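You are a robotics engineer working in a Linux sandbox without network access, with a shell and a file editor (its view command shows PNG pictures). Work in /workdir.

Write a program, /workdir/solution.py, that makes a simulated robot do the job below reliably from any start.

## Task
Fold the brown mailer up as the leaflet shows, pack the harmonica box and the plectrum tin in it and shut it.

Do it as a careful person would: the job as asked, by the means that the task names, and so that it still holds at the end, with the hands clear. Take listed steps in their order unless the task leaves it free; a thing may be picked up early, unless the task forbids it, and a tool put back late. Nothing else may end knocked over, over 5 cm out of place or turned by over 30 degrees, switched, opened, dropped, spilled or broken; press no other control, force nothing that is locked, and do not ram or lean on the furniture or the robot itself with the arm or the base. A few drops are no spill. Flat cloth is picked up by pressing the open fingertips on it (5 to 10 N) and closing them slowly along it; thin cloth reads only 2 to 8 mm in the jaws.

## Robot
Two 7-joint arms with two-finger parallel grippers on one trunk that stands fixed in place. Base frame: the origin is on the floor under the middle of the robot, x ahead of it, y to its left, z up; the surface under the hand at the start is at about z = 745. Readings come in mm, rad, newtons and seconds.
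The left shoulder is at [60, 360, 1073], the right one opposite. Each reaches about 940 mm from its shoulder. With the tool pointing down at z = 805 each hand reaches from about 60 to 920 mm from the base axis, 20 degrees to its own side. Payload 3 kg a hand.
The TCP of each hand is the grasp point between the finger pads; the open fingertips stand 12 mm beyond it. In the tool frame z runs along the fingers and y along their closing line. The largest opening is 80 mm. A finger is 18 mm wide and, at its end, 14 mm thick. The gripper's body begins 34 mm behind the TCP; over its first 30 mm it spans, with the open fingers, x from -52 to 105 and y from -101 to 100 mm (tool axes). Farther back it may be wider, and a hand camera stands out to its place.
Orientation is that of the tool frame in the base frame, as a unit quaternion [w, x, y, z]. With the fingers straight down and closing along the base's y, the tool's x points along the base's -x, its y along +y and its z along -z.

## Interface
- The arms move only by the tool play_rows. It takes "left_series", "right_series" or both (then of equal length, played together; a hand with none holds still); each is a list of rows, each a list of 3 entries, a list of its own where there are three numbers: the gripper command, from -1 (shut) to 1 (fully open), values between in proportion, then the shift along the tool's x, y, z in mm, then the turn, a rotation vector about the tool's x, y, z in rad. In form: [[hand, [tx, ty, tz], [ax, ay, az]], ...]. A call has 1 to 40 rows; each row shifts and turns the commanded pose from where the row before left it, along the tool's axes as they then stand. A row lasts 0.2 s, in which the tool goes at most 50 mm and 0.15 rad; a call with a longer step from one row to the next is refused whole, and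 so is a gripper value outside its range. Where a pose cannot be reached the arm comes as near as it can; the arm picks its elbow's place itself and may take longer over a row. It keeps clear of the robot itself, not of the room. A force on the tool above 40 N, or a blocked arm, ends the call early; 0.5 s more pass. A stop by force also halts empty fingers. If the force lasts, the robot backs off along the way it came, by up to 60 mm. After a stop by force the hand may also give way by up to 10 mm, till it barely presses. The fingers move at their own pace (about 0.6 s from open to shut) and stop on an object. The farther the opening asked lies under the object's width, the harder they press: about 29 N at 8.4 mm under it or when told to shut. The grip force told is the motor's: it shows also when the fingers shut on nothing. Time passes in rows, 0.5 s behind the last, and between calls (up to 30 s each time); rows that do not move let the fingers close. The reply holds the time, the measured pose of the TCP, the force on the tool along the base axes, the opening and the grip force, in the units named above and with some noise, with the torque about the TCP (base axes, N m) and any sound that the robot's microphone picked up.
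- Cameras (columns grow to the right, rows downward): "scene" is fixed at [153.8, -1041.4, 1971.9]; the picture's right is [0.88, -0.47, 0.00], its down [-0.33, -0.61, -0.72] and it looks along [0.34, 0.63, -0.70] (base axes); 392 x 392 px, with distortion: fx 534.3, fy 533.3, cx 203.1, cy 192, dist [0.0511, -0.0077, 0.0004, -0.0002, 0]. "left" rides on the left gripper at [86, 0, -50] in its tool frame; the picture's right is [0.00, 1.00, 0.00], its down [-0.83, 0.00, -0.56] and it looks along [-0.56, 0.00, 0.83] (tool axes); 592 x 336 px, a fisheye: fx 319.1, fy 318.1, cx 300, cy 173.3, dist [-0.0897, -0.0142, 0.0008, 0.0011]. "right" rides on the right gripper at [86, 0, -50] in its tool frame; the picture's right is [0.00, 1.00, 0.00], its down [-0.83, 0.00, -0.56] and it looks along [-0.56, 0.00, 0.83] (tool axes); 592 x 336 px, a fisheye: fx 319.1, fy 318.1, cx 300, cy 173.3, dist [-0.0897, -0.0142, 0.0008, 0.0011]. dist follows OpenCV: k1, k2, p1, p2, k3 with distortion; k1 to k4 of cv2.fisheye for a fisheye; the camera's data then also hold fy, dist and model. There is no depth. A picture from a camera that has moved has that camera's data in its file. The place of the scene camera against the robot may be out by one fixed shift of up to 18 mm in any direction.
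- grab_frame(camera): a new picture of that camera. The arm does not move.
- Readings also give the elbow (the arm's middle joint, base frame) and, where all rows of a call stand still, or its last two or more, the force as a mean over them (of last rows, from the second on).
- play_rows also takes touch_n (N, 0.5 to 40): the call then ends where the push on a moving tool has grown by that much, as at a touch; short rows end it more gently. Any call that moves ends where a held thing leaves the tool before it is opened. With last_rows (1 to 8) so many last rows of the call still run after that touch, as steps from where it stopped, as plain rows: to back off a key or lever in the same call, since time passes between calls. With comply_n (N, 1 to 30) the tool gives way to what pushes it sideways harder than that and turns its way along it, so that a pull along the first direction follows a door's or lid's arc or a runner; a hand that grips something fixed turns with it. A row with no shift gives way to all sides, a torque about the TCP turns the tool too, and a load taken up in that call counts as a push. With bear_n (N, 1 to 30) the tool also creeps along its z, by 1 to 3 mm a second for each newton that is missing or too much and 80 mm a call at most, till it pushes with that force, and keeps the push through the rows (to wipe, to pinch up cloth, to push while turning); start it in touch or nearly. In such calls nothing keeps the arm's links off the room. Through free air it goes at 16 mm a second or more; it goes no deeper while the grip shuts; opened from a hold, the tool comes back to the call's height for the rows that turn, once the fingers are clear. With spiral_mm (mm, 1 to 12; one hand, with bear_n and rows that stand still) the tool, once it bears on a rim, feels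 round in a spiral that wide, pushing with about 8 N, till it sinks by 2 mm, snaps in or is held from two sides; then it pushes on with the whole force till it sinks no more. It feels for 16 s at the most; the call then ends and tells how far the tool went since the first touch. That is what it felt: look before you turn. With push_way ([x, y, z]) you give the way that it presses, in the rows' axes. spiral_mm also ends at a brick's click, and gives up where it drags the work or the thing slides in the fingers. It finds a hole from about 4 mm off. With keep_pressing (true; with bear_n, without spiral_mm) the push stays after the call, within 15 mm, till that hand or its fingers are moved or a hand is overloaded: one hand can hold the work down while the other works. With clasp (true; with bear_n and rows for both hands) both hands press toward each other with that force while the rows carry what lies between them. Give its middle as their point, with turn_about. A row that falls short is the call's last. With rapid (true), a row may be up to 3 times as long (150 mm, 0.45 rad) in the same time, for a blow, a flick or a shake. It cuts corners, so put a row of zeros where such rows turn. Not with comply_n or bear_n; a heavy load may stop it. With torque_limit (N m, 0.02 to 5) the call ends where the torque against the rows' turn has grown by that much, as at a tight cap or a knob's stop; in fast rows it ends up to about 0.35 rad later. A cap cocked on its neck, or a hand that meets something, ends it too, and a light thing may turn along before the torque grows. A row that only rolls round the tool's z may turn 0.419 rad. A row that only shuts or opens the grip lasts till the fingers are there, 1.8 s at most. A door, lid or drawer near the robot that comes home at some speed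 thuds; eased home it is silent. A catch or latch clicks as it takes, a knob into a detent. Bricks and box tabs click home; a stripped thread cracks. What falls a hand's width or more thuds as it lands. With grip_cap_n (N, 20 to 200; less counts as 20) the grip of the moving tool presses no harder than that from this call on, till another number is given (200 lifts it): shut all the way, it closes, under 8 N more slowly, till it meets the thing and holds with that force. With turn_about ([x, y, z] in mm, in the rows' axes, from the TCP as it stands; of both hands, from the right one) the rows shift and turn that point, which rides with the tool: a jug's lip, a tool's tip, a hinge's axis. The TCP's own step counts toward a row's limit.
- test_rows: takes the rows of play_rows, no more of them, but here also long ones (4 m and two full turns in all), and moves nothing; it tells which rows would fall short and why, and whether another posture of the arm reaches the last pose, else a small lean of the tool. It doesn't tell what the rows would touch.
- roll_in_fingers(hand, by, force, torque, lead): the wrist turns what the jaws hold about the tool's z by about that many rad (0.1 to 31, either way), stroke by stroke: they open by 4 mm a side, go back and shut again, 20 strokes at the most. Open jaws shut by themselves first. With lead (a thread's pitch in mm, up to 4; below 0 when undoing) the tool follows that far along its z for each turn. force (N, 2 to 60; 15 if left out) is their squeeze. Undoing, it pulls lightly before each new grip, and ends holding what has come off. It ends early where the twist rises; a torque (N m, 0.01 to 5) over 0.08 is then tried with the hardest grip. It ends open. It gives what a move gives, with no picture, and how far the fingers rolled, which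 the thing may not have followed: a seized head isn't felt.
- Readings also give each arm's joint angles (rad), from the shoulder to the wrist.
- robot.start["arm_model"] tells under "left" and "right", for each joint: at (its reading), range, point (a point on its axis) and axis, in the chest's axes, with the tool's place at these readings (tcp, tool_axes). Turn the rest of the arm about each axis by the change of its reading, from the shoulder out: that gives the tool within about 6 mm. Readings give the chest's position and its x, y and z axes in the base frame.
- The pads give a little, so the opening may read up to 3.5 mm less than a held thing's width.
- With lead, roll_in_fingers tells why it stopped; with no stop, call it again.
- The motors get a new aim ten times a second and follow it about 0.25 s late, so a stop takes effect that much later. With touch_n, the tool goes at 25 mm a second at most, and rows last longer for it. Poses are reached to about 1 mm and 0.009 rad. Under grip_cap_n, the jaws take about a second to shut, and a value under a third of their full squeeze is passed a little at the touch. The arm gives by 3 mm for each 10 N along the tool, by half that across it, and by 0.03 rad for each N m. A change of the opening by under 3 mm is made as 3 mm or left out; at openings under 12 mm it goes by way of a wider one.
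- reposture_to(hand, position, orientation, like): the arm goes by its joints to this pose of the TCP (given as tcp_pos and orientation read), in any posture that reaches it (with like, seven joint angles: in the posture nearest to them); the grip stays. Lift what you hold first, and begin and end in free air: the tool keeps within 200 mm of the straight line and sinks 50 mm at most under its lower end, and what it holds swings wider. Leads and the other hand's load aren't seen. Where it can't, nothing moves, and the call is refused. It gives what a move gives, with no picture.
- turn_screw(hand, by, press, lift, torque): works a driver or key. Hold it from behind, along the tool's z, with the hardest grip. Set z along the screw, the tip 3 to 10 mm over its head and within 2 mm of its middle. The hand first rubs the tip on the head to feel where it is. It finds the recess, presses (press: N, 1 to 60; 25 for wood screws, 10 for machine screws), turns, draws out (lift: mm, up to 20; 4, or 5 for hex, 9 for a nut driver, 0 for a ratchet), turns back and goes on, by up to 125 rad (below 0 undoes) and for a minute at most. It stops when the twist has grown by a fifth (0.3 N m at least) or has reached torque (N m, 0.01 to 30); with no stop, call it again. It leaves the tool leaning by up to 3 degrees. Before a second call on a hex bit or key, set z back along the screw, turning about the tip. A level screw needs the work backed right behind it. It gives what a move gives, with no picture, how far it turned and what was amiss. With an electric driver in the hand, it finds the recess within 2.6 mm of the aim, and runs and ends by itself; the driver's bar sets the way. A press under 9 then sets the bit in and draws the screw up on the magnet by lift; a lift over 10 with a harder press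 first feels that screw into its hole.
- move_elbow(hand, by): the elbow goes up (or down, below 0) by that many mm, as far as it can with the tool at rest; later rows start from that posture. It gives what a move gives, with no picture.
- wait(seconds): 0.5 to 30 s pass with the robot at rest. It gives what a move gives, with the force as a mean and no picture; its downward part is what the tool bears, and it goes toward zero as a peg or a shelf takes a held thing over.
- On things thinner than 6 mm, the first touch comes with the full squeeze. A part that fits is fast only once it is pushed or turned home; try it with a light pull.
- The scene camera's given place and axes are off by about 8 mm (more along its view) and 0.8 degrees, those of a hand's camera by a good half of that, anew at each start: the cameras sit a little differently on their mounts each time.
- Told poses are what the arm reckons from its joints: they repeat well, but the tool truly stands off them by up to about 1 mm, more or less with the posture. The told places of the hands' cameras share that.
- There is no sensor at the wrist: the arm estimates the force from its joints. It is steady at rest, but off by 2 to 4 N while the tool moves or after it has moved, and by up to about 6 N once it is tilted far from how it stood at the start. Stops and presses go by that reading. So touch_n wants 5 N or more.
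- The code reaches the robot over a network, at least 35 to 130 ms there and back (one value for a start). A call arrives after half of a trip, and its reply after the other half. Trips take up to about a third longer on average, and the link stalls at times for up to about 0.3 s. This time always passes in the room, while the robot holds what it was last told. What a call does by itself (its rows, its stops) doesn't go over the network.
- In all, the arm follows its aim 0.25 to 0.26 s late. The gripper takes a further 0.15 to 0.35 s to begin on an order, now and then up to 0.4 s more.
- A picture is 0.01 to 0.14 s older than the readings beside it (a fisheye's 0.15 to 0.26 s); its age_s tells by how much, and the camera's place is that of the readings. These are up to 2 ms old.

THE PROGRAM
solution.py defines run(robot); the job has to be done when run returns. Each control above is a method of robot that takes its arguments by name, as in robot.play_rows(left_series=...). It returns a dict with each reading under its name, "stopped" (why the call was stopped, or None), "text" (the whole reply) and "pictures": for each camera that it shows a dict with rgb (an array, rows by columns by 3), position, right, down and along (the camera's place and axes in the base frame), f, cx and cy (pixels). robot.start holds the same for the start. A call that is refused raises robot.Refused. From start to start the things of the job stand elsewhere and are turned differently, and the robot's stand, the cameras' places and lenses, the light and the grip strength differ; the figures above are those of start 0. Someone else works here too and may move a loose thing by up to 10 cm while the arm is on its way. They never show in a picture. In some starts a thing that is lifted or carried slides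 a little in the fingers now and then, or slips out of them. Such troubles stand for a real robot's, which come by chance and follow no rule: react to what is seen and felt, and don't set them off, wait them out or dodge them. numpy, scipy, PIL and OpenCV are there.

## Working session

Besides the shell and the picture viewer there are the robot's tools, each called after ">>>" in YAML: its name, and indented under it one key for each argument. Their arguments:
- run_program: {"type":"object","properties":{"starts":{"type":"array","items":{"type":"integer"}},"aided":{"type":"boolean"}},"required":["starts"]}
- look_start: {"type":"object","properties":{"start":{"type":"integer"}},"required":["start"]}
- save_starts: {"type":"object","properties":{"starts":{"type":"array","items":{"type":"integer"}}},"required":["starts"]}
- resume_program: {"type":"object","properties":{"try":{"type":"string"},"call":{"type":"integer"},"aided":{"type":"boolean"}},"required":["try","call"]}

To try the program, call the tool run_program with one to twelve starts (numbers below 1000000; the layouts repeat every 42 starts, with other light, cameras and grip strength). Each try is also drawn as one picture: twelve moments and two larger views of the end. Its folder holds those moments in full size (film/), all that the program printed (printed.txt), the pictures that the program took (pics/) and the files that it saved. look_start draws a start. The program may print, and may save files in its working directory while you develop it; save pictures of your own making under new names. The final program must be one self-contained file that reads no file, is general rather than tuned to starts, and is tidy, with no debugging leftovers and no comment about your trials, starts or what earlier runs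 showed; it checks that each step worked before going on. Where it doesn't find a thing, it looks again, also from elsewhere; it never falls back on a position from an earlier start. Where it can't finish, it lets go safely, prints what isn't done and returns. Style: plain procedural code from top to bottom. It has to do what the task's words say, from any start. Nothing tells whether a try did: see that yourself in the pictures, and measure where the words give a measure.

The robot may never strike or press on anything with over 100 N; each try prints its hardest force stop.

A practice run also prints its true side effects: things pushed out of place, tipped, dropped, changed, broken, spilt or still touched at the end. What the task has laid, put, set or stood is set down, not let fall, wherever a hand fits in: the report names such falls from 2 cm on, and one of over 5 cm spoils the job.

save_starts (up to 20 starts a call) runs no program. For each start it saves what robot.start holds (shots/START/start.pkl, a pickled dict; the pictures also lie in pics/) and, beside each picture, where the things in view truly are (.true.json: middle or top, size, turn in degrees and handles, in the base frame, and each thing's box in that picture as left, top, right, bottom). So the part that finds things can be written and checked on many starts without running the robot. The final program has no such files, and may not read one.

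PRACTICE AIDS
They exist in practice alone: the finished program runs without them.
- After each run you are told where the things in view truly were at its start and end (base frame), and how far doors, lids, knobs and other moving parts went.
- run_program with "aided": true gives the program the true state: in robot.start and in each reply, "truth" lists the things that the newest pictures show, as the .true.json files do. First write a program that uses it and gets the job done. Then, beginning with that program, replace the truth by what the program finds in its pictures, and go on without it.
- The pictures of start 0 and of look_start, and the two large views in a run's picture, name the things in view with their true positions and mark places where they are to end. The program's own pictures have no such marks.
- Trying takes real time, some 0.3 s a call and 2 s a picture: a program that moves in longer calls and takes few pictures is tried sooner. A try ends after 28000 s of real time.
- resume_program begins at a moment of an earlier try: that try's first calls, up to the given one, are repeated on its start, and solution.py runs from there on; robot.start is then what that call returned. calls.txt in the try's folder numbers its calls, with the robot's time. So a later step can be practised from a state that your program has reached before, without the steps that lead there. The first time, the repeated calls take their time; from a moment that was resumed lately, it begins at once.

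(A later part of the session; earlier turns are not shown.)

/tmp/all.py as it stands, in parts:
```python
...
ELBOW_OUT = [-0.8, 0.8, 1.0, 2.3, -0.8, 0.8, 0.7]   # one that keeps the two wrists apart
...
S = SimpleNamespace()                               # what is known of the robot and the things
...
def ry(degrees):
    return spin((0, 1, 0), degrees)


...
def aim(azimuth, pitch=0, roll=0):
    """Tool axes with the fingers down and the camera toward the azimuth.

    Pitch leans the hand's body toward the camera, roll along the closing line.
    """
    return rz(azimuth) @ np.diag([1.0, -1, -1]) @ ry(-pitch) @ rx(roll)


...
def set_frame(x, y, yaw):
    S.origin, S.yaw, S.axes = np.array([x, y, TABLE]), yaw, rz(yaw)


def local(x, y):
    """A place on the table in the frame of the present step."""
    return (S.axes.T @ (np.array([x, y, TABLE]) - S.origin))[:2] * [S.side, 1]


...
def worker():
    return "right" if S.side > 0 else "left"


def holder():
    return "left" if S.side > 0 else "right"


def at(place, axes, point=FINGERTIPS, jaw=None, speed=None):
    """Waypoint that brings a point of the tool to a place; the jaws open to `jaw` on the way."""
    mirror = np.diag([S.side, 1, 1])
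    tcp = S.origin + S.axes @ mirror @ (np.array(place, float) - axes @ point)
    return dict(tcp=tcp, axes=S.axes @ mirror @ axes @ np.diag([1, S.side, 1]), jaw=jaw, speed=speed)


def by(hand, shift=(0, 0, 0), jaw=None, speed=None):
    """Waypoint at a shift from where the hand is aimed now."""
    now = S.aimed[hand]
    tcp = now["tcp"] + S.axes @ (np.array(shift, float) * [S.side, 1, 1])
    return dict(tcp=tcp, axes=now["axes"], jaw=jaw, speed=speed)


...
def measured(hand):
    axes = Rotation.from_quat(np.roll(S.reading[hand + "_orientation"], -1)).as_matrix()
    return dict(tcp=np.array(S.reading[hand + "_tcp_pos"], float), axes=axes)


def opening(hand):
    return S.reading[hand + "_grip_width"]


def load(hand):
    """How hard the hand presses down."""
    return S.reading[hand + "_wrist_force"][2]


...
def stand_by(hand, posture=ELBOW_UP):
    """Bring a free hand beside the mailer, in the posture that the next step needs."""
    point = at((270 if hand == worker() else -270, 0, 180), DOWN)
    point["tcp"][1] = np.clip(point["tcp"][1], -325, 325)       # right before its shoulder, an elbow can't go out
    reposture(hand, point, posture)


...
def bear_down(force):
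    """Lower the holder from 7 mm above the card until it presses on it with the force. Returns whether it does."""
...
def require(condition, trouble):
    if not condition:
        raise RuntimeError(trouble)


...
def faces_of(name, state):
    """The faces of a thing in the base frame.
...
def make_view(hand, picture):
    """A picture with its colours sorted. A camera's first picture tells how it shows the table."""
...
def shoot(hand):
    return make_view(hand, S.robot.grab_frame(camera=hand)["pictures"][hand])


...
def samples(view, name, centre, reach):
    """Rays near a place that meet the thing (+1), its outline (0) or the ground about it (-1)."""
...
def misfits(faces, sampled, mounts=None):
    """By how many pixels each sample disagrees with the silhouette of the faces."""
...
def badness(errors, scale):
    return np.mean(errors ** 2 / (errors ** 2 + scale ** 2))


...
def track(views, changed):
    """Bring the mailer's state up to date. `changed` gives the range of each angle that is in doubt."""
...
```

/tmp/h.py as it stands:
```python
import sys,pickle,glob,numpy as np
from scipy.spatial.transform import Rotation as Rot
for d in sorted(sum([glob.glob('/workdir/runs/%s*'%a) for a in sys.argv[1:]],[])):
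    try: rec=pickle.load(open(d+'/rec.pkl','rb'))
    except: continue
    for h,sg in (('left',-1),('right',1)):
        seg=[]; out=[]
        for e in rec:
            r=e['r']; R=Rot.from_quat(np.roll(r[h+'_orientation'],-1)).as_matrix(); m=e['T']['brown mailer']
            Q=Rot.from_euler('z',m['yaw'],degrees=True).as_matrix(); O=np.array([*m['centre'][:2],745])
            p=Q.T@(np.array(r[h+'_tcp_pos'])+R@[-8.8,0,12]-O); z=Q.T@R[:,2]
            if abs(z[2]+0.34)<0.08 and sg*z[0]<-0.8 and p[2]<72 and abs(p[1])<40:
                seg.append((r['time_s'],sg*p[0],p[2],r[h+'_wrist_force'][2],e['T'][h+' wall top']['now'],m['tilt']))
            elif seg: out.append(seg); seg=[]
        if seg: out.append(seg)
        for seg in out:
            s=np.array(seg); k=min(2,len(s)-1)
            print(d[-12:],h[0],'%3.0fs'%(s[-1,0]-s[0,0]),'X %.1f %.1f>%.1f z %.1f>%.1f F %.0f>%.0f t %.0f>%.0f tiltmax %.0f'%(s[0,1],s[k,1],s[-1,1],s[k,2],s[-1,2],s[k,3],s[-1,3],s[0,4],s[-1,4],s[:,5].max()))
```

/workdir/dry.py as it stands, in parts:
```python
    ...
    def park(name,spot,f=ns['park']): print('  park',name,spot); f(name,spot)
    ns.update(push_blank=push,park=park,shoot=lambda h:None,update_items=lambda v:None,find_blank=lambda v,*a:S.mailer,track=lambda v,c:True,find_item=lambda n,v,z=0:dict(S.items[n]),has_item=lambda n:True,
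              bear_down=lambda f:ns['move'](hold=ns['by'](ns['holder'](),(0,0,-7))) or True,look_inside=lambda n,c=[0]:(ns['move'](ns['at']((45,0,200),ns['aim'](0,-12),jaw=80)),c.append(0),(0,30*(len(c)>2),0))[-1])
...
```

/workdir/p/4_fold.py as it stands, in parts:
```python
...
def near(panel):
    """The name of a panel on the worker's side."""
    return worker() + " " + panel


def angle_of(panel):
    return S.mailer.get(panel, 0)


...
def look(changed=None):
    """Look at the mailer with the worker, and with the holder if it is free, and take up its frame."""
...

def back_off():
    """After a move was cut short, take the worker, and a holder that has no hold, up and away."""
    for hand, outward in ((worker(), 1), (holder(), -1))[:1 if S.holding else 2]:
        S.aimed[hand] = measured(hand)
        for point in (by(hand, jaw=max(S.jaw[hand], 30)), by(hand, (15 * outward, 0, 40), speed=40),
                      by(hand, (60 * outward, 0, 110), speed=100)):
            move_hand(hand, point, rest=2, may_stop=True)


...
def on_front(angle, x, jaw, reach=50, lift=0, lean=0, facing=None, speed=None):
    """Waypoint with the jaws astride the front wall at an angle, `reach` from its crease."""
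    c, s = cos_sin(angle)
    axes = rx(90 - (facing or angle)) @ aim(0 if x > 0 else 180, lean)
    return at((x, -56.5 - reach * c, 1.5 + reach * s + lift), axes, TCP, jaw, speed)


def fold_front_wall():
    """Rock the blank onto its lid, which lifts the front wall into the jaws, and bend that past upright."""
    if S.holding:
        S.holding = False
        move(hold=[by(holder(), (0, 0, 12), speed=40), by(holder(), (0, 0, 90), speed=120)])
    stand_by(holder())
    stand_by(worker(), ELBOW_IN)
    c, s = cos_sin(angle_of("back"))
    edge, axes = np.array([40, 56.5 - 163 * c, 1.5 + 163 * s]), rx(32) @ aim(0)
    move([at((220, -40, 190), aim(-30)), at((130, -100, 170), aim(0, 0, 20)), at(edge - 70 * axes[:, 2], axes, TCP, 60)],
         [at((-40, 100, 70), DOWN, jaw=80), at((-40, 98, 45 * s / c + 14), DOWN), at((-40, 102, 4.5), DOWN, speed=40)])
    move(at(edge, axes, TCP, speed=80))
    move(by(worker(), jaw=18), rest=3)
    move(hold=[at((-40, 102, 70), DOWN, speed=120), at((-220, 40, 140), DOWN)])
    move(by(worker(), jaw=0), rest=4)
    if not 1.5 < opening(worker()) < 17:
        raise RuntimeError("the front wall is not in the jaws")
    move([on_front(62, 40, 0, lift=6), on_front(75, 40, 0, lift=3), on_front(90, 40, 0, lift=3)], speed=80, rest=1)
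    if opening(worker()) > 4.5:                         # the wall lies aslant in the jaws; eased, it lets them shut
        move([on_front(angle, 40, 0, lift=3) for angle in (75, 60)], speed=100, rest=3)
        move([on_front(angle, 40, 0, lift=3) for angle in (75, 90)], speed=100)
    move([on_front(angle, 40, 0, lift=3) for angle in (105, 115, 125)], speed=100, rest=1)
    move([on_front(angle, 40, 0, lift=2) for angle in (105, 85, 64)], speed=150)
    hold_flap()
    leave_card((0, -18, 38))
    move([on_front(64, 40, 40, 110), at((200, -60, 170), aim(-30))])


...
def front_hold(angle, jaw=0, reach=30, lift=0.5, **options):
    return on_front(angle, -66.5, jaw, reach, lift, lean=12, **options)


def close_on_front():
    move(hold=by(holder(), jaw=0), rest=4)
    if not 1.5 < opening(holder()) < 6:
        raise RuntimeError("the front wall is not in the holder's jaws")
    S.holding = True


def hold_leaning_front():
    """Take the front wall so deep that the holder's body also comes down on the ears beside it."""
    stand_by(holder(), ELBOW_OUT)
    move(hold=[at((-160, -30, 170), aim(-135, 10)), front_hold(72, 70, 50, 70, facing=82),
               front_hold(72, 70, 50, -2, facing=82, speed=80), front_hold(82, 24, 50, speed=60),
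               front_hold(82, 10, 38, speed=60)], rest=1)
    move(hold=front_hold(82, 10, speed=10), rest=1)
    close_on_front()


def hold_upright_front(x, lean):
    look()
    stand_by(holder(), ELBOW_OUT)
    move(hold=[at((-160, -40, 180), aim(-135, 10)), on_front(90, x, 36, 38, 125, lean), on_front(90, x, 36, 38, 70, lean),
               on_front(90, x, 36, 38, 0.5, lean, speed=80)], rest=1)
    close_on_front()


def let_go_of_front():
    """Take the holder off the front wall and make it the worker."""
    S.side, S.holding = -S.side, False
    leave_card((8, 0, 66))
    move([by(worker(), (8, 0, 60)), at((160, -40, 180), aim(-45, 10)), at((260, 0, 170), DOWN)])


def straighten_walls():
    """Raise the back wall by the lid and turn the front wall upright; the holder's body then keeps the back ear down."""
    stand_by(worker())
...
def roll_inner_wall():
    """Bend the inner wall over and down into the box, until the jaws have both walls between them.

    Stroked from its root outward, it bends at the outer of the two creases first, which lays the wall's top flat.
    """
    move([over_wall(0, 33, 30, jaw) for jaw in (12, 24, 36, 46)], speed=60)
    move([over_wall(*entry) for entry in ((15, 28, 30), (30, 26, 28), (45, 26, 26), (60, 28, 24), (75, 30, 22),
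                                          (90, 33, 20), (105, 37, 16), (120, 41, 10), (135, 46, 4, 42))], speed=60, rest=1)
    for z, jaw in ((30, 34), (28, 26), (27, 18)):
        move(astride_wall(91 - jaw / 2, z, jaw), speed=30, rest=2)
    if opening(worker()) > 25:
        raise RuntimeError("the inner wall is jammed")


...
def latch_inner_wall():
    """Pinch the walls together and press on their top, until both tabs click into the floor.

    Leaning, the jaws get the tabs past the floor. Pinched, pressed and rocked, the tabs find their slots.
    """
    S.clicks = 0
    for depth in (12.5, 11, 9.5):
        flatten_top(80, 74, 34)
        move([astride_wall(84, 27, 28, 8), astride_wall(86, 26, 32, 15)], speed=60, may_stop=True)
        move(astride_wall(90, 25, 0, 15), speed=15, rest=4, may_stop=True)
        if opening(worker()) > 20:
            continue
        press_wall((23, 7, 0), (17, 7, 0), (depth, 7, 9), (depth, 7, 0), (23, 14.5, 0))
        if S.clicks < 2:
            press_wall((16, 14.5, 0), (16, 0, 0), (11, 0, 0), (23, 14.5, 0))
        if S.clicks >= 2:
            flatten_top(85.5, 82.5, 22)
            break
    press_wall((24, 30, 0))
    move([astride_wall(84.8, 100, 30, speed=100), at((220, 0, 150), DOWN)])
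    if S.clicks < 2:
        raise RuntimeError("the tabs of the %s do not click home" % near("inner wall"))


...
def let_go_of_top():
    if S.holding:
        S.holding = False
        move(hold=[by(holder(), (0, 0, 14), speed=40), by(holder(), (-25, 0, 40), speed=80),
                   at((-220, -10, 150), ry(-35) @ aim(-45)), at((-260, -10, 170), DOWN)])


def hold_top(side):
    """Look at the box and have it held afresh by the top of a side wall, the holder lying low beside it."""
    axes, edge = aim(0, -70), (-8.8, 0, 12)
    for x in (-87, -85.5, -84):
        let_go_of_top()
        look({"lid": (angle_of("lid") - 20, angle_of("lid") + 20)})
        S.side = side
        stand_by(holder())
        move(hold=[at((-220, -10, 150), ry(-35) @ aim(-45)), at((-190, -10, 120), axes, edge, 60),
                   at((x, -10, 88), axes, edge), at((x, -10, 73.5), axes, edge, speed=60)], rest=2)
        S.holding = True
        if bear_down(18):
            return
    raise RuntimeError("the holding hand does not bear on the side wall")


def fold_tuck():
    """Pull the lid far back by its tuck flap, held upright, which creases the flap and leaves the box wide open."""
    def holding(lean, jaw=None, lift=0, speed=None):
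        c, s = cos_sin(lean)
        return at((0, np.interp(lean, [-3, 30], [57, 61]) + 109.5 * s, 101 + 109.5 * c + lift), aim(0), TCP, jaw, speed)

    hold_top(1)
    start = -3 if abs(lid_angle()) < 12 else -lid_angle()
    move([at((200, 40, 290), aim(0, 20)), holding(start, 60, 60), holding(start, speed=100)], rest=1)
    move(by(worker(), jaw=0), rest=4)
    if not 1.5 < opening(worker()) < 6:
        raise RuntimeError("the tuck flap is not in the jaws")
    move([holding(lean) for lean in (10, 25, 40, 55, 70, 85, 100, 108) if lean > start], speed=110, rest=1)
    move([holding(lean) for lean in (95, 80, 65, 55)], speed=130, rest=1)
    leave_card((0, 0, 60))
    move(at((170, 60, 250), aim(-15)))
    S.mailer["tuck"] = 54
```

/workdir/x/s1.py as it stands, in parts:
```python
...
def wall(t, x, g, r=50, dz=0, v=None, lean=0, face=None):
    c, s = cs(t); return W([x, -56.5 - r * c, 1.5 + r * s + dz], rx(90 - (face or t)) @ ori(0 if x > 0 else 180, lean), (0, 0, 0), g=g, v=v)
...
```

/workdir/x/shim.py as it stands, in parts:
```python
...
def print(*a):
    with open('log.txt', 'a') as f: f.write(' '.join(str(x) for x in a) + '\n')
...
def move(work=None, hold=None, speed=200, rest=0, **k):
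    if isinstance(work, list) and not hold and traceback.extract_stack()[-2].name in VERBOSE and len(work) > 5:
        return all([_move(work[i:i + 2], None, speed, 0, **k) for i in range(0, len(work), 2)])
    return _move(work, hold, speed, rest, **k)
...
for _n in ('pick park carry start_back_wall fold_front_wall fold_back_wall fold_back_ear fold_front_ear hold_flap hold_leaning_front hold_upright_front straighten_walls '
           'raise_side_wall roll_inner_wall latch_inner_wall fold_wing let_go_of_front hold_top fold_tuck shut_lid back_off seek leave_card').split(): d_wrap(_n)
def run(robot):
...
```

```bash
cd /workdir; rm -rf p_066; cp -r p p_066; python3 - <<'E'
import re
f='p/4_fold.py'; s=open(f).read()
s=s.replace('''def back_off():''','''def still_there():
    """Whether the worker, from where it last looked, sees that nobody has moved the mailer since."""
    track([shoot(worker())], {})
    return np.linalg.norm(local(S.mailer["x"], S.mailer["y"])) < 8


def astray():
    return np.linalg.norm(local(S.place["x"], S.place["y"])) > 50


def slide_back():
    """Slide the mailer back to the work place, if it is astray. One hand grips it, the other keeps pace."""
    if astray():
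        shift = (*local(S.place["x"], S.place["y"]), 0)
        move(by(worker(), shift), by(holder(), shift), speed=50, rest=1)
        S.mailer.update(x=S.place["x"], y=S.place["y"])
        set_frame(S.place["x"], S.place["y"], S.yaw)


def back_off():''')
s=s.replace('''    if not 1.5 < opening(worker()) < 17:
        raise RuntimeError("the front wall is not in the jaws")
''','''    require(1.5 < opening(worker()) < 17, "the front wall is not in the jaws")
''')
s=s.replace('''    move([on_front(angle, 40, 0, lift=3) for angle in (105, 115, 125)], speed=100, rest=1)
    move([on_front(angle, 40, 0, lift=2) for angle in (105, 85, 64)], speed=150)
''','''    move([on_front(angle, 40, 0, lift=3) for angle in (105, 115, 125)], speed=100, rest=1)
    move([on_front(angle, 40, 0, lift=2) for angle in (105, 85, 64)], speed=150)
    slide_back()
''')
s=s.replace('''def close_on_front():
    move(hold=by(holder(), jaw=0), rest=4)
    if not 1.5 < opening(holder()) < 6:
        raise RuntimeError("the front wall is not in the holder's jaws")
    S.holding = True
''','''def close_on_front():
    """Shut the holder's jaws. Returns whether the front wall is between them."""
    move(hold=by(holder(), jaw=0), rest=4)
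    S.holding = 1.5 < opening(holder()) < 6
    return S.holding
''')
s=s.replace('''    move(hold=front_hold(82, 10, speed=10), rest=1)
    close_on_front()
''','''    move(hold=front_hold(82, 10, speed=10), rest=1)
    require(close_on_front(), "the front wall is not in the holder's jaws")
''')
a=s.index('def hold_upright_front'); b=s.index('def let_go_of_front')
s=s[:a]+'''def hold_upright_front(x, lean):
    """Look at the box and have it held afresh by its front wall."""
    above = (90, x, 36, 38, 125, lean)
    for _ in range(4):
        look()
        stand_by(holder(), ELBOW_OUT)
        move(hold=[at((-160, -40, 180), aim(-135, 10)), on_front(*above)], rest=2)
        if still_there():
            down = [on_front(90, x, 36, 38, 70, lean), on_front(90, x, 36, 38, 0.5, lean, speed=80)]
            if move(hold=down, rest=1, may_stop=True) and close_on_front():
                return slide_back()
            move(hold=by(holder(), jaw=36), rest=4)
        move(hold=[on_front(*above, speed=100), at((-160, -40, 180), aim(-135, 10))])
    raise RuntimeError("the front wall is not in the holder's jaws")


'''+s[b:]
s=s.replace('''    if opening(worker()) > 25:
        raise RuntimeError("the inner wall is jammed")
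''','''    require(opening(worker()) < 25, "the inner wall is jammed")
''')
s=s.replace('''    if S.clicks < 2:
        raise RuntimeError("the tabs of the %s do not click home" % near("inner wall"))
''','''    require(S.clicks >= 2, "the tabs of the %s do not click home" % near("inner wall"))
''')
a=s.index('def hold_top'); b=s.index('def fold_tuck')
s=s[:a]+'''def hold_top(side):
    """Look at the box and have it held afresh by the top of a side wall, the holder lying low beside it.

    The top is narrow, so the fingertips first nudge the wall along: then it is known to stand right before them.
    """
    axes, lower, upper, nudge = aim(0, -70), (-8.8, 0, 12), (8.8, 0, 12), 5
    for _ in range(5):
        let_go_of_top()
        look({"lid": (angle_of("lid") - 20, angle_of("lid") + 20)})
        if astray():
            hold_upright_front(-25, 0)
            let_go_of_front()
            continue
        S.side = side
        stand_by(holder())
        move(hold=[at((-220, -10, 150), ry(-35) @ aim(-45)), at((-190, -10, 120), axes, lower, 60)], rest=2)
        S.holding = True
        if still_there() and move(hold=[at((-125, 0, 70), axes, upper), at((-98, 0, 58), axes, upper, speed=80),
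                                        at((nudge - 89.5, 0, 58), axes, upper, speed=20)], rest=1, may_stop=True):
            set_frame(*(S.origin + S.axes[:, 0] * nudge * side)[:2], S.yaw)
            move(hold=[at((-95, 0, 58), axes, upper, speed=40), at((-101, -10, 77), axes, lower, speed=100),
                       at((-87, -10, 76), axes, lower, speed=40), at((-87, -10, 73.5), axes, lower, speed=20)], rest=2)
            if bear_down(18):
                return
    raise RuntimeError("the holding hand does not bear on the side wall")


'''+s[b:]
s=s.replace('''    if not 1.5 < opening(worker()) < 6:
        raise RuntimeError("the tuck flap is not in the jaws")
''','''    require(1.5 < opening(worker()) < 6, "the tuck flap is not in the jaws")
    require(measured(holder())["tcp"][2] > S.aimed[holder()]["tcp"][2] + 2, "the holding hand has slipped off the box")
''')
open(f,'w').write(s)
f='x/shim.py'; s=open(f).read()
s=s.replace("seek leave_card')","seek leave_card slide_back')")
open(f,'w').write(s)
E
sed -i 's/track=lambda v,c:True/track=lambda v,c:True,require=lambda c,t:None/' dry.py; python3 dry.py 38 35 2>&1 | cut -c1-900; cat /tmp/tr.py
```

```text
## 38 330.0 425.0 [np.float64(480.0), np.float64(45.0), -90]
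  park plectrum tin {'x': np.int64(648), 'y': np.int64(-244), 'yaw': -90}
  park harmonica box {'x': np.int64(640), 'y': np.int64(332), 'yaw': -90}
  push [408.  45. -90.] (1, 1)
The mailer is folded, packed and shut.
  538s roll_inner_wall:1301 hands=5.53@11; roll_inner_wall:1304 hands=5.35@0; flatten_top:1316 hands=5.50@10; flatten_top:1318 hands=5.99@1; latch_inner_wall:1329 hands=4.44@1; latch_inner_wall:1330 hands=5.55@0; press_wall:1311 hands=5.36@12
## 35 380.0 425.0 [np.float64(480.0), np.float64(45.0), -90]
  park plectrum tin {'x': np.int64(648), 'y': np.int64(-244), 'yaw': -90}
  push [ 545.   45. -110.] (1, 1)
  push [545.  45. -90.] (-1, 1)
  push [458.  45. -90.] (1, 1)
The mailer is folded, packed and shut.
  547s roll_inner_wall:1301 hands=5.53@11; roll_inner_wall:1304 hands=5.35@0; flatten_top:1316 hands=5.50@10; flatten_top:1318 hands=5.99@1; latch_inner_wall:1329 hands=4.44@1; latch_inner_wall:1330 hands=5.55@0; press_wall:1311 hands=5.36@12
"""tr.py DIR runs...: replay all tracks offline with code in DIR"""
import sys,pickle,glob,os
os.environ['OMP_NUM_THREADS']=os.environ['OPENBLAS_NUM_THREADS']='1'
import numpy as np,cv2
from multiprocessing import Pool
src=''.join(open(f).read() for f in sorted(glob.glob('/workdir/%s/[0-9]_*.py'%sys.argv[1]))); exec(src)
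cv2.setNumThreads(1); np.set_printoptions(precision=1,suppress=True)
LONG = {'front': 'front wall', 'back': 'back wall', 'lid': 'lid', 'tuck': 'tuck flap'}
for _s in HANDS:
    for _a, _b in (('front ear', 'front ear'), ('back ear', 'back ear'), ('wing', 'lid wing'), ('outer', 'outer wall'), ('top', 'wall top'), ('inner', 'inner wall')): LONG[_s + ' ' + _a] = _s + ' ' + _b
_fit=fit; M=[0]
def fit(*a):
    o=_fit(*a); M[0]=o[1]; return o
def one(d):
    V=pickle.load(open(d+'/views.pkl','rb')); st=pickle.load(open(d+'/states.pkl','rb')); out=[]
    if 1 not in st: return out
    S.robot=None
    class R: start=dict(left_tcp_pos=[0,0,0],right_tcp_pos=[0,0,0],left_orientation=[1,0,0,0],right_orientation=[1,0,0,0])
    begin(R)
    for v in V[:2]: make_view(v['hand'],v['pic'])
    S.top=st[1]['top']; S.edge=st[1]['edge']
    for i,v in enumerate(V):
        if 'changed' not in v: continue
        S.mount=v['mount']; S.mailer=dict(v['belief'])
        views=[make_view(w['hand'],w['pic']) for w in V[i-v['n']+1:i+1]]
        ok=track(views,v['changed']); T=v['truth']; fresh=set().union(*[w['fresh'] for w in V[i-v['n']+1:i+1]]); t=T['brown mailer']; s=S.mailer
        e=np.r_[rz(t['yaw'])[:2,:2].T@[s['x']-t['centre'][0],s['y']-t['centre'][1]],wrap(s['yaw']-t['yaw'])] if 'brown mailer' in fresh and t['tilt']<3 else np.full(3,np.nan)
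        ang={k:(s.get(k,0),T[LONG[k]]['now']) for k in v['changed'] if k in LONG and LONG[k] in fresh}
        out.append(dict(run=d[-12:],i=i,ok=ok,missed=M[0],e=e,ang=ang,n=v['n']))
    return out
D=sorted(sum([glob.glob('/workdir/runs/%s*'%a) for a in sys.argv[2:]],[]))
with Pool(4) as p: R=sum(p.map(one,D,1),[])
pickle.dump(R,open('/tmp/tr_%s.pkl'%sys.argv[1],'wb'))
E=np.array([r['e'] for r in R if r['ok']]); m=np.array([r['missed'] for r in R])
print(len(R),'lost',sum(not r['ok'] for r in R),'missed pct',np.round(np.percentile(m,[50,90,97])*100),'bias',np.nanmean(E,0).round(2).tolist(),'rms',np.sqrt(np.nanmean(E**2,0)).round(2).tolist())
A={}
for r in R:
    for k,(a,b) in r['ang'].items():
        if r['ok']: A.setdefault(k.replace('left ','').replace('right ',''),[]).append(a-b)
print({k:'%.1f+-%.1f'%(np.mean(v),np.std(v)) for k,v in A.items()})
for r in R:
    if not r['ok'] or np.abs(r['e']).max()>2.5 or r['missed']>0.22 or any(abs(a-b)>13 for a,b in r['ang'].values()): print(r['run'],r['i'],r['n'],r['ok'],'%.2f'%r['missed'],r['e'],{k:'%.0f/%.0f'%v for k,v in r['ang'].items()})
```

```bash
cd /workdir; sed "s/S.mailer=dict(v\['belief'\])/S.mailer=dict(v['belief']); rng=np.random.default_rng(i+len(V)); a=rng.uniform(0,6.28); r=rng.uniform(50,100); S.mailer['x']+=r*np.cos(a); S.mailer['y']+=r*np.sin(a); S.mailer['yaw']+=rng.uniform(-4,4)/" /tmp/tr.py > /tmp/tr2.py; nproc; time python3 /tmp/tr2.py p 066_start43 066_start45 2>&1 | tail -40
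```

```text
2
132 lost 3 missed pct [0. 2. 7.] bias [-0.03, -0.64, -0.0] rms [1.15, 1.03, 0.43]
{'front': '-1.2+-1.6', 'back': '-0.2+-0.9', 'back ear': '-2.2+-1.0', 'front ear': '6.4+-1.3', 'lid': '1.6+-2.8'}
066_start431 28 1 True 0.00 [-2.5 -0.6  0.2] {}
066_start434 29 1 True 0.00 [ 3.1 -0.9 -0.5] {}
066_start434 30 1 True 0.00 [ 2.8 -1.  -0.2] {}
066_start455 25 1 True 0.00 [-3.4 -1.2  0.1] {}
066_start455 32 1 True 0.00 [-2.8 -2.2 -0.5] {}
066_start455 35 1 False 0.43 [nan nan nan] {}
066_start455 36 2 False 0.36 [nan nan nan] {}
066_start455 37 3 False 0.42 [nan nan nan] {}
066_start458 24 1 True 0.01 [ 0.4 -3.3  0.2] {}
066_start458 25 1 True 0.00 [ 1.8 -2.7  0.4] {}
real	1m47.420s
user	3m26.316s
sys	0m2.201s
```

```bash
cd /workdir; ./mk resume=066_start458:4
```

```text
resume 066_start458 call 184
```

>>> resume_program:
  try: "066_start458"
  call: 184
  aided: true

```text
start 458: the program ran to its end; ended at 735 s after 149 calls; force stops 0; side effects: none; picture: runs/067_start458/film.png
truly, at the start (base frame, mm): brown mailer middle [469.0, 18.0, 746.0], turned -86.0 degrees; harmonica box middle [735.0, 334.0, 756.0], turned -90.0 degrees; brown mailer inside top [473.0, 18.0, 748.0], turned -86.0 degrees; plectrum tin middle [713.0, -220.0, 754.0], turned 74.0 degrees; brown mailer left inner wall middle [458.0, 207.0, 746.0], turned to 0.0 degrees (shut 90.0, open 0.0); brown mailer left wall top middle [460.0, 172.0, 746.0], turned to 0.0 degrees (shut 90.0, open 0.0); brown mailer left back ear middle [549.0, 133.0, 746.0], turned to 0.0 degrees (shut 90.0, open 0.0); brown mailer left outer wall middle [462.0, 138.0, 746.0], turned to -0.0 degrees (shut 90.0, open 0.0); brown mailer right inner wall middle [481.0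, -171.0, 746.0], turned to 0.0 degrees (shut 90.0, open 0.0); brown mailer right back ear middle [563.0, -87.0, 746.0], turned to 0.0 degrees (shut 90.0, open 0.0); brown mailer right wall top middle [479.0, -137.0, 746.0], turned to 0.0 degrees (shut 90.0, open 0.0); brown mailer left lid wing middle [638.0, 129.0, 746.0], turned to 0.0 degrees (shut 90.0, open 0.0); brown mailer right outer wall middle [477.0, -102.0, 746.0], turned to -0.0 degrees (shut 90.0, open 0.0); brown mailer right lid wing middle [650.0, -71.0, 746.0], turned to 0.0 degrees (shut 90.0, open 0.0); reel table middle [515.0, -370.0, 752.0], turned -90.0 degrees; brown mailer left front ear middle [376.0, 122.0, 746.0], turned to -0.0 degrees (shut 90.0, open 0.0)
truly, at the end (base frame, mm): brown mailer left wall top middle [456.0, 132.0, 810.0], turned to 88.7 degrees (shut 90.0, open 0.0); brown mailer right wall top middle [500.0, -33.0, 810.0], turned to 87.6 degrees (shut 90.0, open 0.0); brown mailer left lid wing middle [459.0, 123.0, 785.0], turned to 93.5 degrees (shut 90.0, open 0.0); brown mailer left outer wall middle [455.0, 135.0, 778.0], turned to 89.6 degrees (shut 90.0, open 0.0); brown mailer right outer wall middle [501.0, -36.0, 778.0], turned to 89.6 degrees (shut 90.0, open 0.0); brown mailer right lid wing middle [497.0, -21.0, 785.0], turned to 98.7 degrees (shut 90.0, open 0.0); brown mailer left inner wall middle [457.0, 128.0, 779.0], turned to 90.7 degrees (shut 90.0, open 0.0); brown mailer right inner wall middle [499.0, -29.0, 779.0], turned to 91.8 degrees (shut 90.0, open 0.0); brown mailer lid middle [478.0, 50.0, 808.0], turned to 90.2 degrees (shut 90.0, open 0.0); brown mailer tuck flap middle [426.0, 36.0, 779.0], turned to 89.5 degrees (shut 90.0, open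 0.0); brown mailer front wall middle [423.0, 35.0, 778.0], turned to 89.2 degrees (shut 90.0, open 0.0); brown mailer back wall middle [532.0, 64.0, 778.0], turned to 91.1 degrees (shut 90.0, open 0.0); reel nut middle [440.0, -355.0, 752.0], turned -90.0 degrees; reel table middle [515.0, -370.0, 752.0], turned -90.0 degrees; playback head middle [390.0, -435.0, 765.0], turned -90.0 degrees; empty reel middle [640.0, -402.0, 750.0], turned -90.0 degrees
truly, parts that move: brown mailer left inner wall turns from 90 (shut) to 0 (open) degrees: 0 at the start, -0.9 to 109.1 on the way, 90.7 at the end; brown mailer left wall top turns from 90 (shut) to 0 (open) degrees: 0 at the start, -1.1 to 99.1 on the way, 88.7 at the end; brown mailer left back ear turns from 90 (shut) to 0 (open) degrees: 0 at the start, -0.8 to 170.6 on the way, 89.5 at the end; brown mailer left outer wall turns from 90 (shut) to 0 (open) degrees: -0 at the start, -3.4 to 90.5 on the way, 89.6 at the end; brown mailer right inner wall turns from 90 (shut) to 0 (open) degrees: 0 at the start, -0.8 to 111.4 on the way, 91.8 at the end; brown mailer right back ear turns from 90 (shut) to 0 (open) degrees: 0 at the start, -0.8 to 168.1 on the way, 89.5 at the end; brown mailer right wall top turns from 90 (shut) to 0 (open) degrees: 0 at the start, -1 to 90.9 on the way, 87.6 at the end; brown mailer left lid wing turns from 90 (shut) to 0 (open) degrees: 0 at the start, -0.2 to 172 on the way, 93.5 at the end
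```

```bash
cd /workdir; cat runs/067_start458/log.txt | cut -c1-200; python3 /tmp/h.py 067
```

```text
#### step 4 fold_lid_flaps from call 184
191 432s fold_wing- |r w2.9 > F=90 B=91 lfe=90 lbe=90 lw=94 lo=90 lt=89 li=91 rfe=90 rbe=90 ro=90 rt=88 ri=92 M-1,3,1 y0 t0
      seen ok 0.00 2.3,-2.5,0.3 
196 442s   leave_card M-1,3,0 y0 t0
197 446s let_go_of_front M-1,3,0 y0 t0
      seen ok 0.00 -0.5,-2.2,0.8 
      seen ok 0.00 -0.6,-0.5,-0.1 
      seen ok 0.00 -0.3,-1.1,-0.0 
      seen ok 0.00 -0.8,-0.6,-0.1 
213 477s   slide_back |l w2.9
213 477s hold_upright_front |l w2.9
220 496s fold_wing |l w2.9 > rw=129
      seen ok 0.00 -0.7,-2.4,0.3 
229 517s fold_wing |l w2.9
      seen ok 0.00 -1.1,-2.4,0.4 
234 526s   leave_card- > rw=99
235 530s let_go_of_front-
      seen ok 0.00 -0.3,-2.3,0.4 L -1/-0
      seen ok 0.00 -0.6,-2.1,0.2 
246 551s   hold_top |l F-3,0,17 e0,1,6 M2,3,1 y0 t0
253 570s   leave_card |l F-3,0,17 e0,1,6 > L=-55 T=53 M2,3,0 y0 t0
254 572s fold_tuck |l F-3,0,18 e0,1,6 M2,3,0 y0 t0
      seen ok 0.00 -1.3,-3.0,-0.2 L -50/-55
#### step 5 pack_tin from call 256
      seen ok 0.01 -0.0,-1.9,-0.0 
      seen ok 0.00 -0.5,-2.0,-0.3 
269 599s hold_top |l F-4,0,17 e1,1,5
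      item plec 0.7,1.9,0.1 true [648.0, -236.0, 754.0] 0
275 609s pick plec |l F-2,1,17 e0,1,5 |r w50.4
276 613s carry |l F-2,1,17 e0,1,5 |r w50.4
277 615s carry |l F-2,0,17 e0,1,5 |r w50.4
      item plec -1.6,1.4,-0.3 true [481.0, 39.0, 757.0] 0
      item plec -1.1,2.9,0.3 true [510.0, 46.0, 757.0] 0
#### step 6 pack_harmonica from call 286
      seen ok 0.01 -0.3,-1.5,0.2 
      seen ok 0.04 0.7,-1.5,0.3 
298 652s hold_top- |r F1,1,17 e1,2,7
      item harm 0.1,-2.6,0.2 true [641.0, 337.0, 756.0] 0
304 667s pick- harm |l w33.1 |r F1,0,18 e1,2,7
305 674s carry- |l w33.1 |r F0,0,19 e1,2,7
306 676s carry- |l w33.1 |r F0,0,18 e1,2,7
      item harm 0.7,1.6,0.4 true [464.0, 37.0, 759.0] 0
#### step 7 shut from call 310
      seen ok 0.02 -0.3,-1.5,0.4 
      seen ok 0.03 0.7,-2.1,0.6 
322 707s   hold_top- |r F0,1,19 e1,3,7
329 731s shut_lid- > L=90 T=90
      seen ok 0.02 0.1,-2.1,0.2 
DONE
333 734s end > F=89 B=91 L=90 T=90 lfe=90 lbe=90 lw=94 lo=90 lt=89 li=91 rfe=90 rbe=90 rw=99 ro=90 rt=88 ri=92 [array([-1., 31., 12.]), array([  2., -16.,  14.])]
067_start458 l   0s X 96.8 96.8>96.8 z 41.7>41.7 F -2>-2 t 89>89 tiltmax 0
067_start458 l  25s X 88.9 88.7>88.4 z 64.4>64.6 F 17>18 t 89>89 tiltmax 0
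067_start458 l   0s X 96.3 96.3>96.3 z 41.8>41.8 F -4>-4 t 89>89 tiltmax 0
067_start458 l  32s X 88.9 88.9>88.8 z 64.4>64.5 F 20>16 t 89>89 tiltmax 0
067_start458 r   0s X 96.8 96.8>96.8 z 41.9>41.9 F 1>1 t 88>88 tiltmax 0
067_start458 r  32s X 88.6 88.5>88.7 z 64.0>64.1 F 17>17 t 88>88 tiltmax 0
067_start458 r   0s X 96.5 96.5>96.5 z 41.9>41.9 F 0>0 t 88>88 tiltmax 0
067_start458 r  22s X 88.2 88.3>89.0 z 64.1>64.1 F 19>20 t 88>88 tiltmax 0
```

View /workdir/runs/067_start458/film.png

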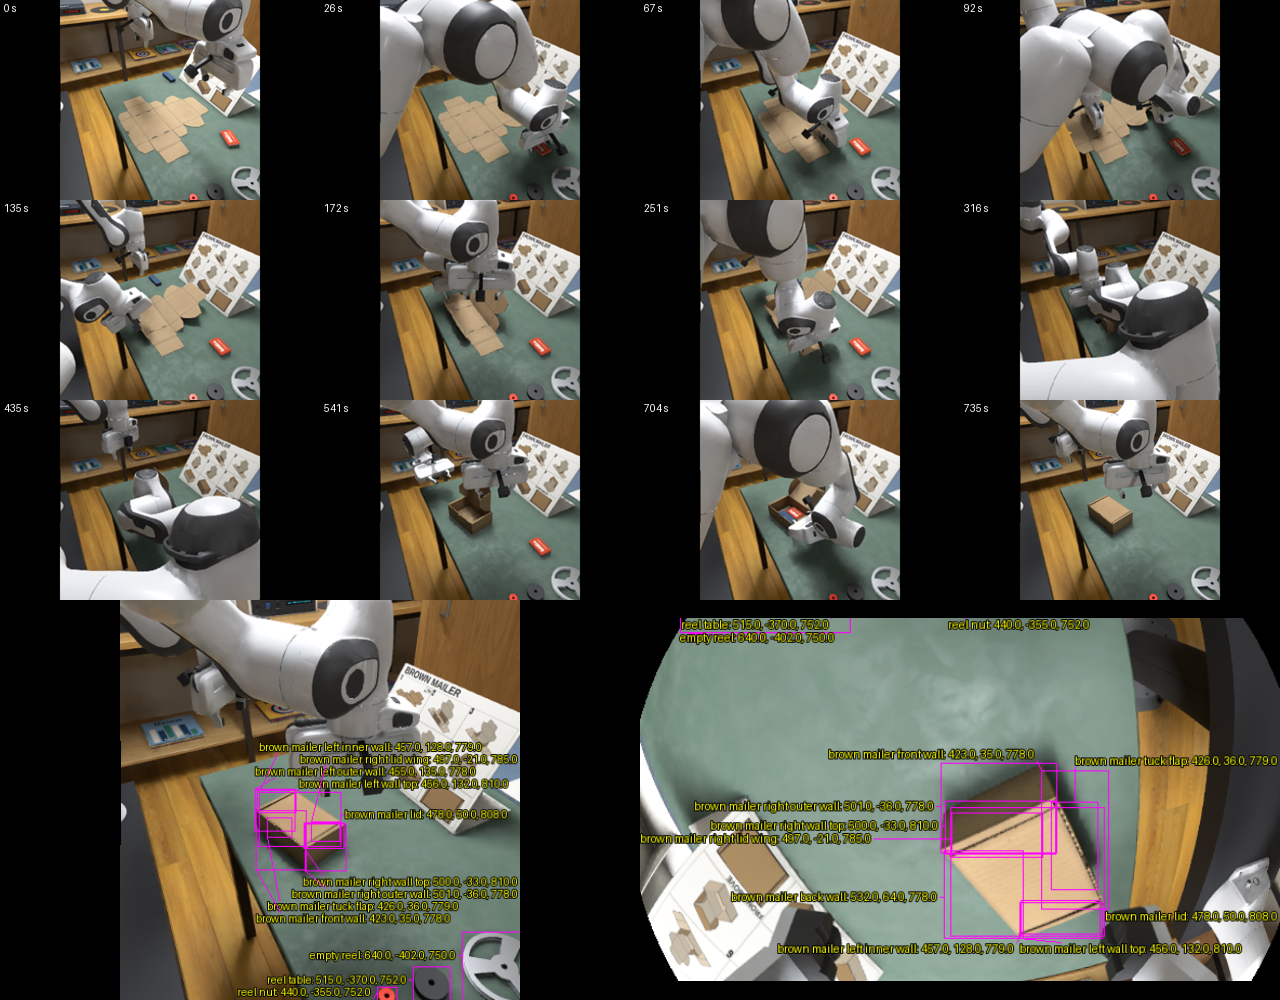

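```bash
cd /workdir; python3 - <<'E'
import pickle,numpy as np
V=pickle.load(open('runs/067_start458/views.pkl','rb'))
for i,v in enumerate(V[:14]):
    t=v['truth']; b=v['belief']
    print(i,v['call'],v['hand'],v.get('changed'),{k:round(b.get(k,0)) for k in ('x','y','yaw','right wing','left wing','lid')},t['brown mailer']['centre'],t['brown mailer']['yaw'],t['right lid wing']['now'],'right lid wing' in v['fresh'])
E
cat /tmp/vm.py | head -30
```

```text
0 193 left {'left wing': [0, np.float64(117.0)]} {'x': 477, 'y': 54, 'yaw': -89, 'right wing': -3, 'left wing': 92, 'lid': 1} [480.0, 55.0, 747.0] -89.0 0.0 True
1 199 left None {'x': 477, 'y': 53, 'yaw': -89, 'right wing': -3, 'left wing': 90, 'lid': -1} [480.0, 54.0, 746.0] -89.0 0.0 True
2 200 right {} {'x': 477, 'y': 53, 'yaw': -89, 'right wing': -3, 'left wing': 90, 'lid': -1} [480.0, 54.0, 746.0] -89.0 0.0 True
3 203 right {} {'x': 478, 'y': 54, 'yaw': -88, 'right wing': 0, 'left wing': 87, 'lid': -1} [440.0, -34.0, 746.0] -77.0 0.0 True
4 206 left None {'x': 439, 'y': -34, 'yaw': -77, 'right wing': -1, 'left wing': 89, 'lid': 1} [440.0, -34.0, 746.0] -77.0 0.0 True
5 207 right {} {'x': 439, 'y': -34, 'yaw': -77, 'right wing': -1, 'left wing': 89, 'lid': 1} [440.0, -34.0, 746.0] -77.0 0.0 True
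6 210 right {} {'x': 439, 'y': -34, 'yaw': -77, 'right wing': -1, 'left wing': 88, 'lid': -1} [440.0, -34.0, 746.0] -77.0 0.0 True
7 222 right {'right wing': [0, np.float64(117.0)]} {'x': 477, 'y': 50, 'yaw': -77, 'right wing': 92, 'left wing': 90, 'lid': 1} [478.0, 50.0, 747.0] -77.0 129.1 False
8 231 right {'right wing': [0, np.float64(117.0)]} {'x': 476, 'y': 50, 'yaw': -77, 'right wing': 92, 'left wing': 90, 'lid': -1} [478.0, 50.0, 747.0] -77.0 128.4 False
9 237 left None {'x': 475, 'y': 51, 'yaw': -77, 'right wing': 90, 'left wing': 90, 'lid': -1} [478.0, 50.0, 746.0] -77.0 98.8 True
10 238 right {'lid': (np.float64(-21.031585493434445), np.float64(18.968414506565555))} {'x': 475, 'y': 51, 'yaw': -77, 'right wing': 90, 'left wing': 90, 'lid': -1} [478.0, 50.0, 746.0] -77.0 98.8 True
11 241 right {} {'x': 476, 'y': 50, 'yaw': -77, 'right wing': 92, 'left wing': 87, 'lid': -1} [478.0, 50.0, 746.0] -77.0 98.8 True
12 256 right {'lid': [np.float64(-79.0), 0]} {'x': 476, 'y': 50, 'yaw': -77, 'right wing': 92, 'left wing': 87, 'lid': -54} [480.0, 44.0, 746.0] -76.0 98.8 False
13 259 left None {'x': 477, 'y': 45, 'yaw': -76, 'right wing': 92, 'left wing': 91, 'lid': -50} [480.0, 44.0, 746.0] -76.0 98.8 True
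"""vm.py RUN idx... : show pictures + masks + model"""
import sys,pickle,glob,numpy as np,cv2
src=''.join(open(f).read() for f in sorted(glob.glob('/workdir/p/[0-9]_*.py'))); exec(src)
V=pickle.load(open('/workdir/runs/%s/views.pkl'%sys.argv[1],'rb'))
rows=[]
for i in sys.argv[2:]:
    v=V[int(i)]; S.green=dict(v['green']); S.mount=v['mount']
    view=make_view(v['hand'],v['pic']); rgb=v['pic']['rgb'].copy()
    m=np.zeros_like(rgb); m[view['masks']['table']]=(0,120,0); m[view['masks']['mailer']]=(200,140,60); m[view['masks'][TIN]]=(255,0,0); m[view['masks'][HARMONICA]]=(0,0,255)
    F=faces_of('mailer',v['belief'])
    for f in F[::2]:
        for a,b in f:
            x,y=pixels_of(view,np.linspace(a,b,6)); cv2.polylines(m,[np.int32(np.c_[x,y])],False,(255,255,255),1)
    _,rays,lab=sm=samples(view,'mailer',(v['belief']['x'],v['belief']['y']),330)
    e=misfits(F,[sm]); eye,ax=camera(view); x,y=pixels_of(view,eye+rays@ax.T*100)
    for X,Y,E,L in zip(x,y,e,lab):
        bad=abs(E)>3
        if bad or L==0: cv2.circle(m,(int(X),int(Y)),1 if not bad else 2,(255,0,255) if bad else (255,255,0),-1)
    print(i,v['call'],[(l,int((lab==l).sum()),int((np.abs(e[lab==l])>3).sum())) for l in (1,0,-1)])
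    rows.append(np.hstack([np.uint8(255*(rgb/255.)**0.6),m]))
cv2.imwrite('/tmp/vm.png',np.vstack(rows)[...,::-1])
```

```bash
cd /workdir; python3 /tmp/vm.py 067_start458 7 8 3; python3 - <<'E'
import pickle,glob,numpy as np
src=''.join(open(f).read() for f in sorted(glob.glob('/workdir/p/[0-9]_*.py'))); exec(src)
def go(d,idx=None):
    V=pickle.load(open(d+'/views.pkl','rb')); st=pickle.load(open(d+'/states.pkl','rb')); S.top=st[max(st)]['top']
    for i,v in enumerate(V):
        ch=v.get('changed') or {}
        for k in ch:
            if 'wing' in k:
                S.green=dict(v['green']); S.mount=v['mount']; S.mailer=dict(v['belief']); view=make_view(v['hand'],v['pic'])
                ok=track([view],ch); sm=[samples(view,'mailer',(S.mailer['x'],S.mailer['y']),330)]
                print(d[-12:],i,k[:5],'%.0f'%S.mailer[k],np.round([1000*badness(misfits(faces_of('mailer',{**S.mailer,k:a}),sm),6) for a in (0,15,30,45,55,60,65,70,80,90,100,110)]).astype(int))
go('runs/067_start458')
for d in sorted(glob.glob('runs/066_*')): go(d)
E
```

```text
067_start458 0 left  90 [19 18  2  1  1  1  1  1  1  1  1  1]
067_start458 7 right 35 [23 22  8  1  1  1  1  1  1  1  1  1]
067_start458 8 right 90 [21 24  7  1  1  1  0  0  0  0  0  0]
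066_start423 27 left  90 [21 23 12  1  1  1  1  1  1  1  1  1]
066_start423 30 right 90 [23 22  6  1  1  1  1  1  1  1  1  1]
066_start431 32 left  90 [24 23  7  1  1  1  1  1  1  1  1  1]
066_start431 35 right 90 [25 25  9  1  1  1  1  1  1  1  1  1]
066_start434 29 left  31 [29 25  6  7  7  7  8  8  8  8  8  8]
066_start434 30 left  90 [19 19  2  1  1  1  1  1  1  1  1  1]
066_start434 33 right 90 [22 21 12  1  1  1  1  1  1  1  1  1]
066_start439 27 left  90 [23 23 11  1  1  1  1  1  1  1  1  1]
066_start439 30 right 90 [25 27 11  1  1  1  1  1  1  1  1  1]
066_start440 21 left  90 [22 20  9  1  1  1  1  1  1  1  1  1]
066_start440 24 right 90 [27 26  4  2  1  1  1  1  1  1  1  1]
066_start442 22 left  90 [24 23 12  4  4  4  4  4  4  4  4  4]
066_start442 25 right 90 [37 40 19 14 14 14 14 14 14 14 14 14]
066_start448 31 left  90 [21 22 11  2  1  1  1  1  1  1  1  1]
066_start448 34 right 90 [25 23 14  2  1  1  1  1  1  1  1  1]
066_start455 29 left  90 [21 21 10  1  1  1  1  1  1  1  1  1]
066_start455 32 right 90 [29 29 13  1  1  1  1  1  1  1  1  1]
066_start456 22 left  90 [22 21  7  2  2  2  2  2  2  2  2  2]
066_start456 25 right 90 [23 21  4  1  0  0  0  0  0  0  0  0]
066_start457 26 left  90 [29 29 16  8  8  8  8  8  8  8  8  8]
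066_start457 29 right 90 [26 23 12  1  1  1  1  1  1  1  1  1]
066_start458 25 left  90 [20 19  3  1  1  1  1  1  1  1  1  1]
066_start460 22 left  90 [22 22 15  5  5  4  4  4  4  4  4  4]
066_start460 25 right 90 [26 25  4  1  1  1  1  1  1  1  1  1]Traceback (most recent call last):
  File "/tmp/vm.py", line 14, in <module>
    _,rays,lab=sm=samples(view,'mailer',(v['belief']['x'],v['belief']['y']),330)
                  ~~~~~~~^^^^^^^^^^^^^^^^^^^^^^^^^^^^^^^^^^^^^^^^^^^^^^^^^^^^^^^
  File "<string>", line 515, in samples
  File "<string>", line 502, in on_table
AttributeError: 'types.SimpleNamespace' object has no attribute 'top'
```

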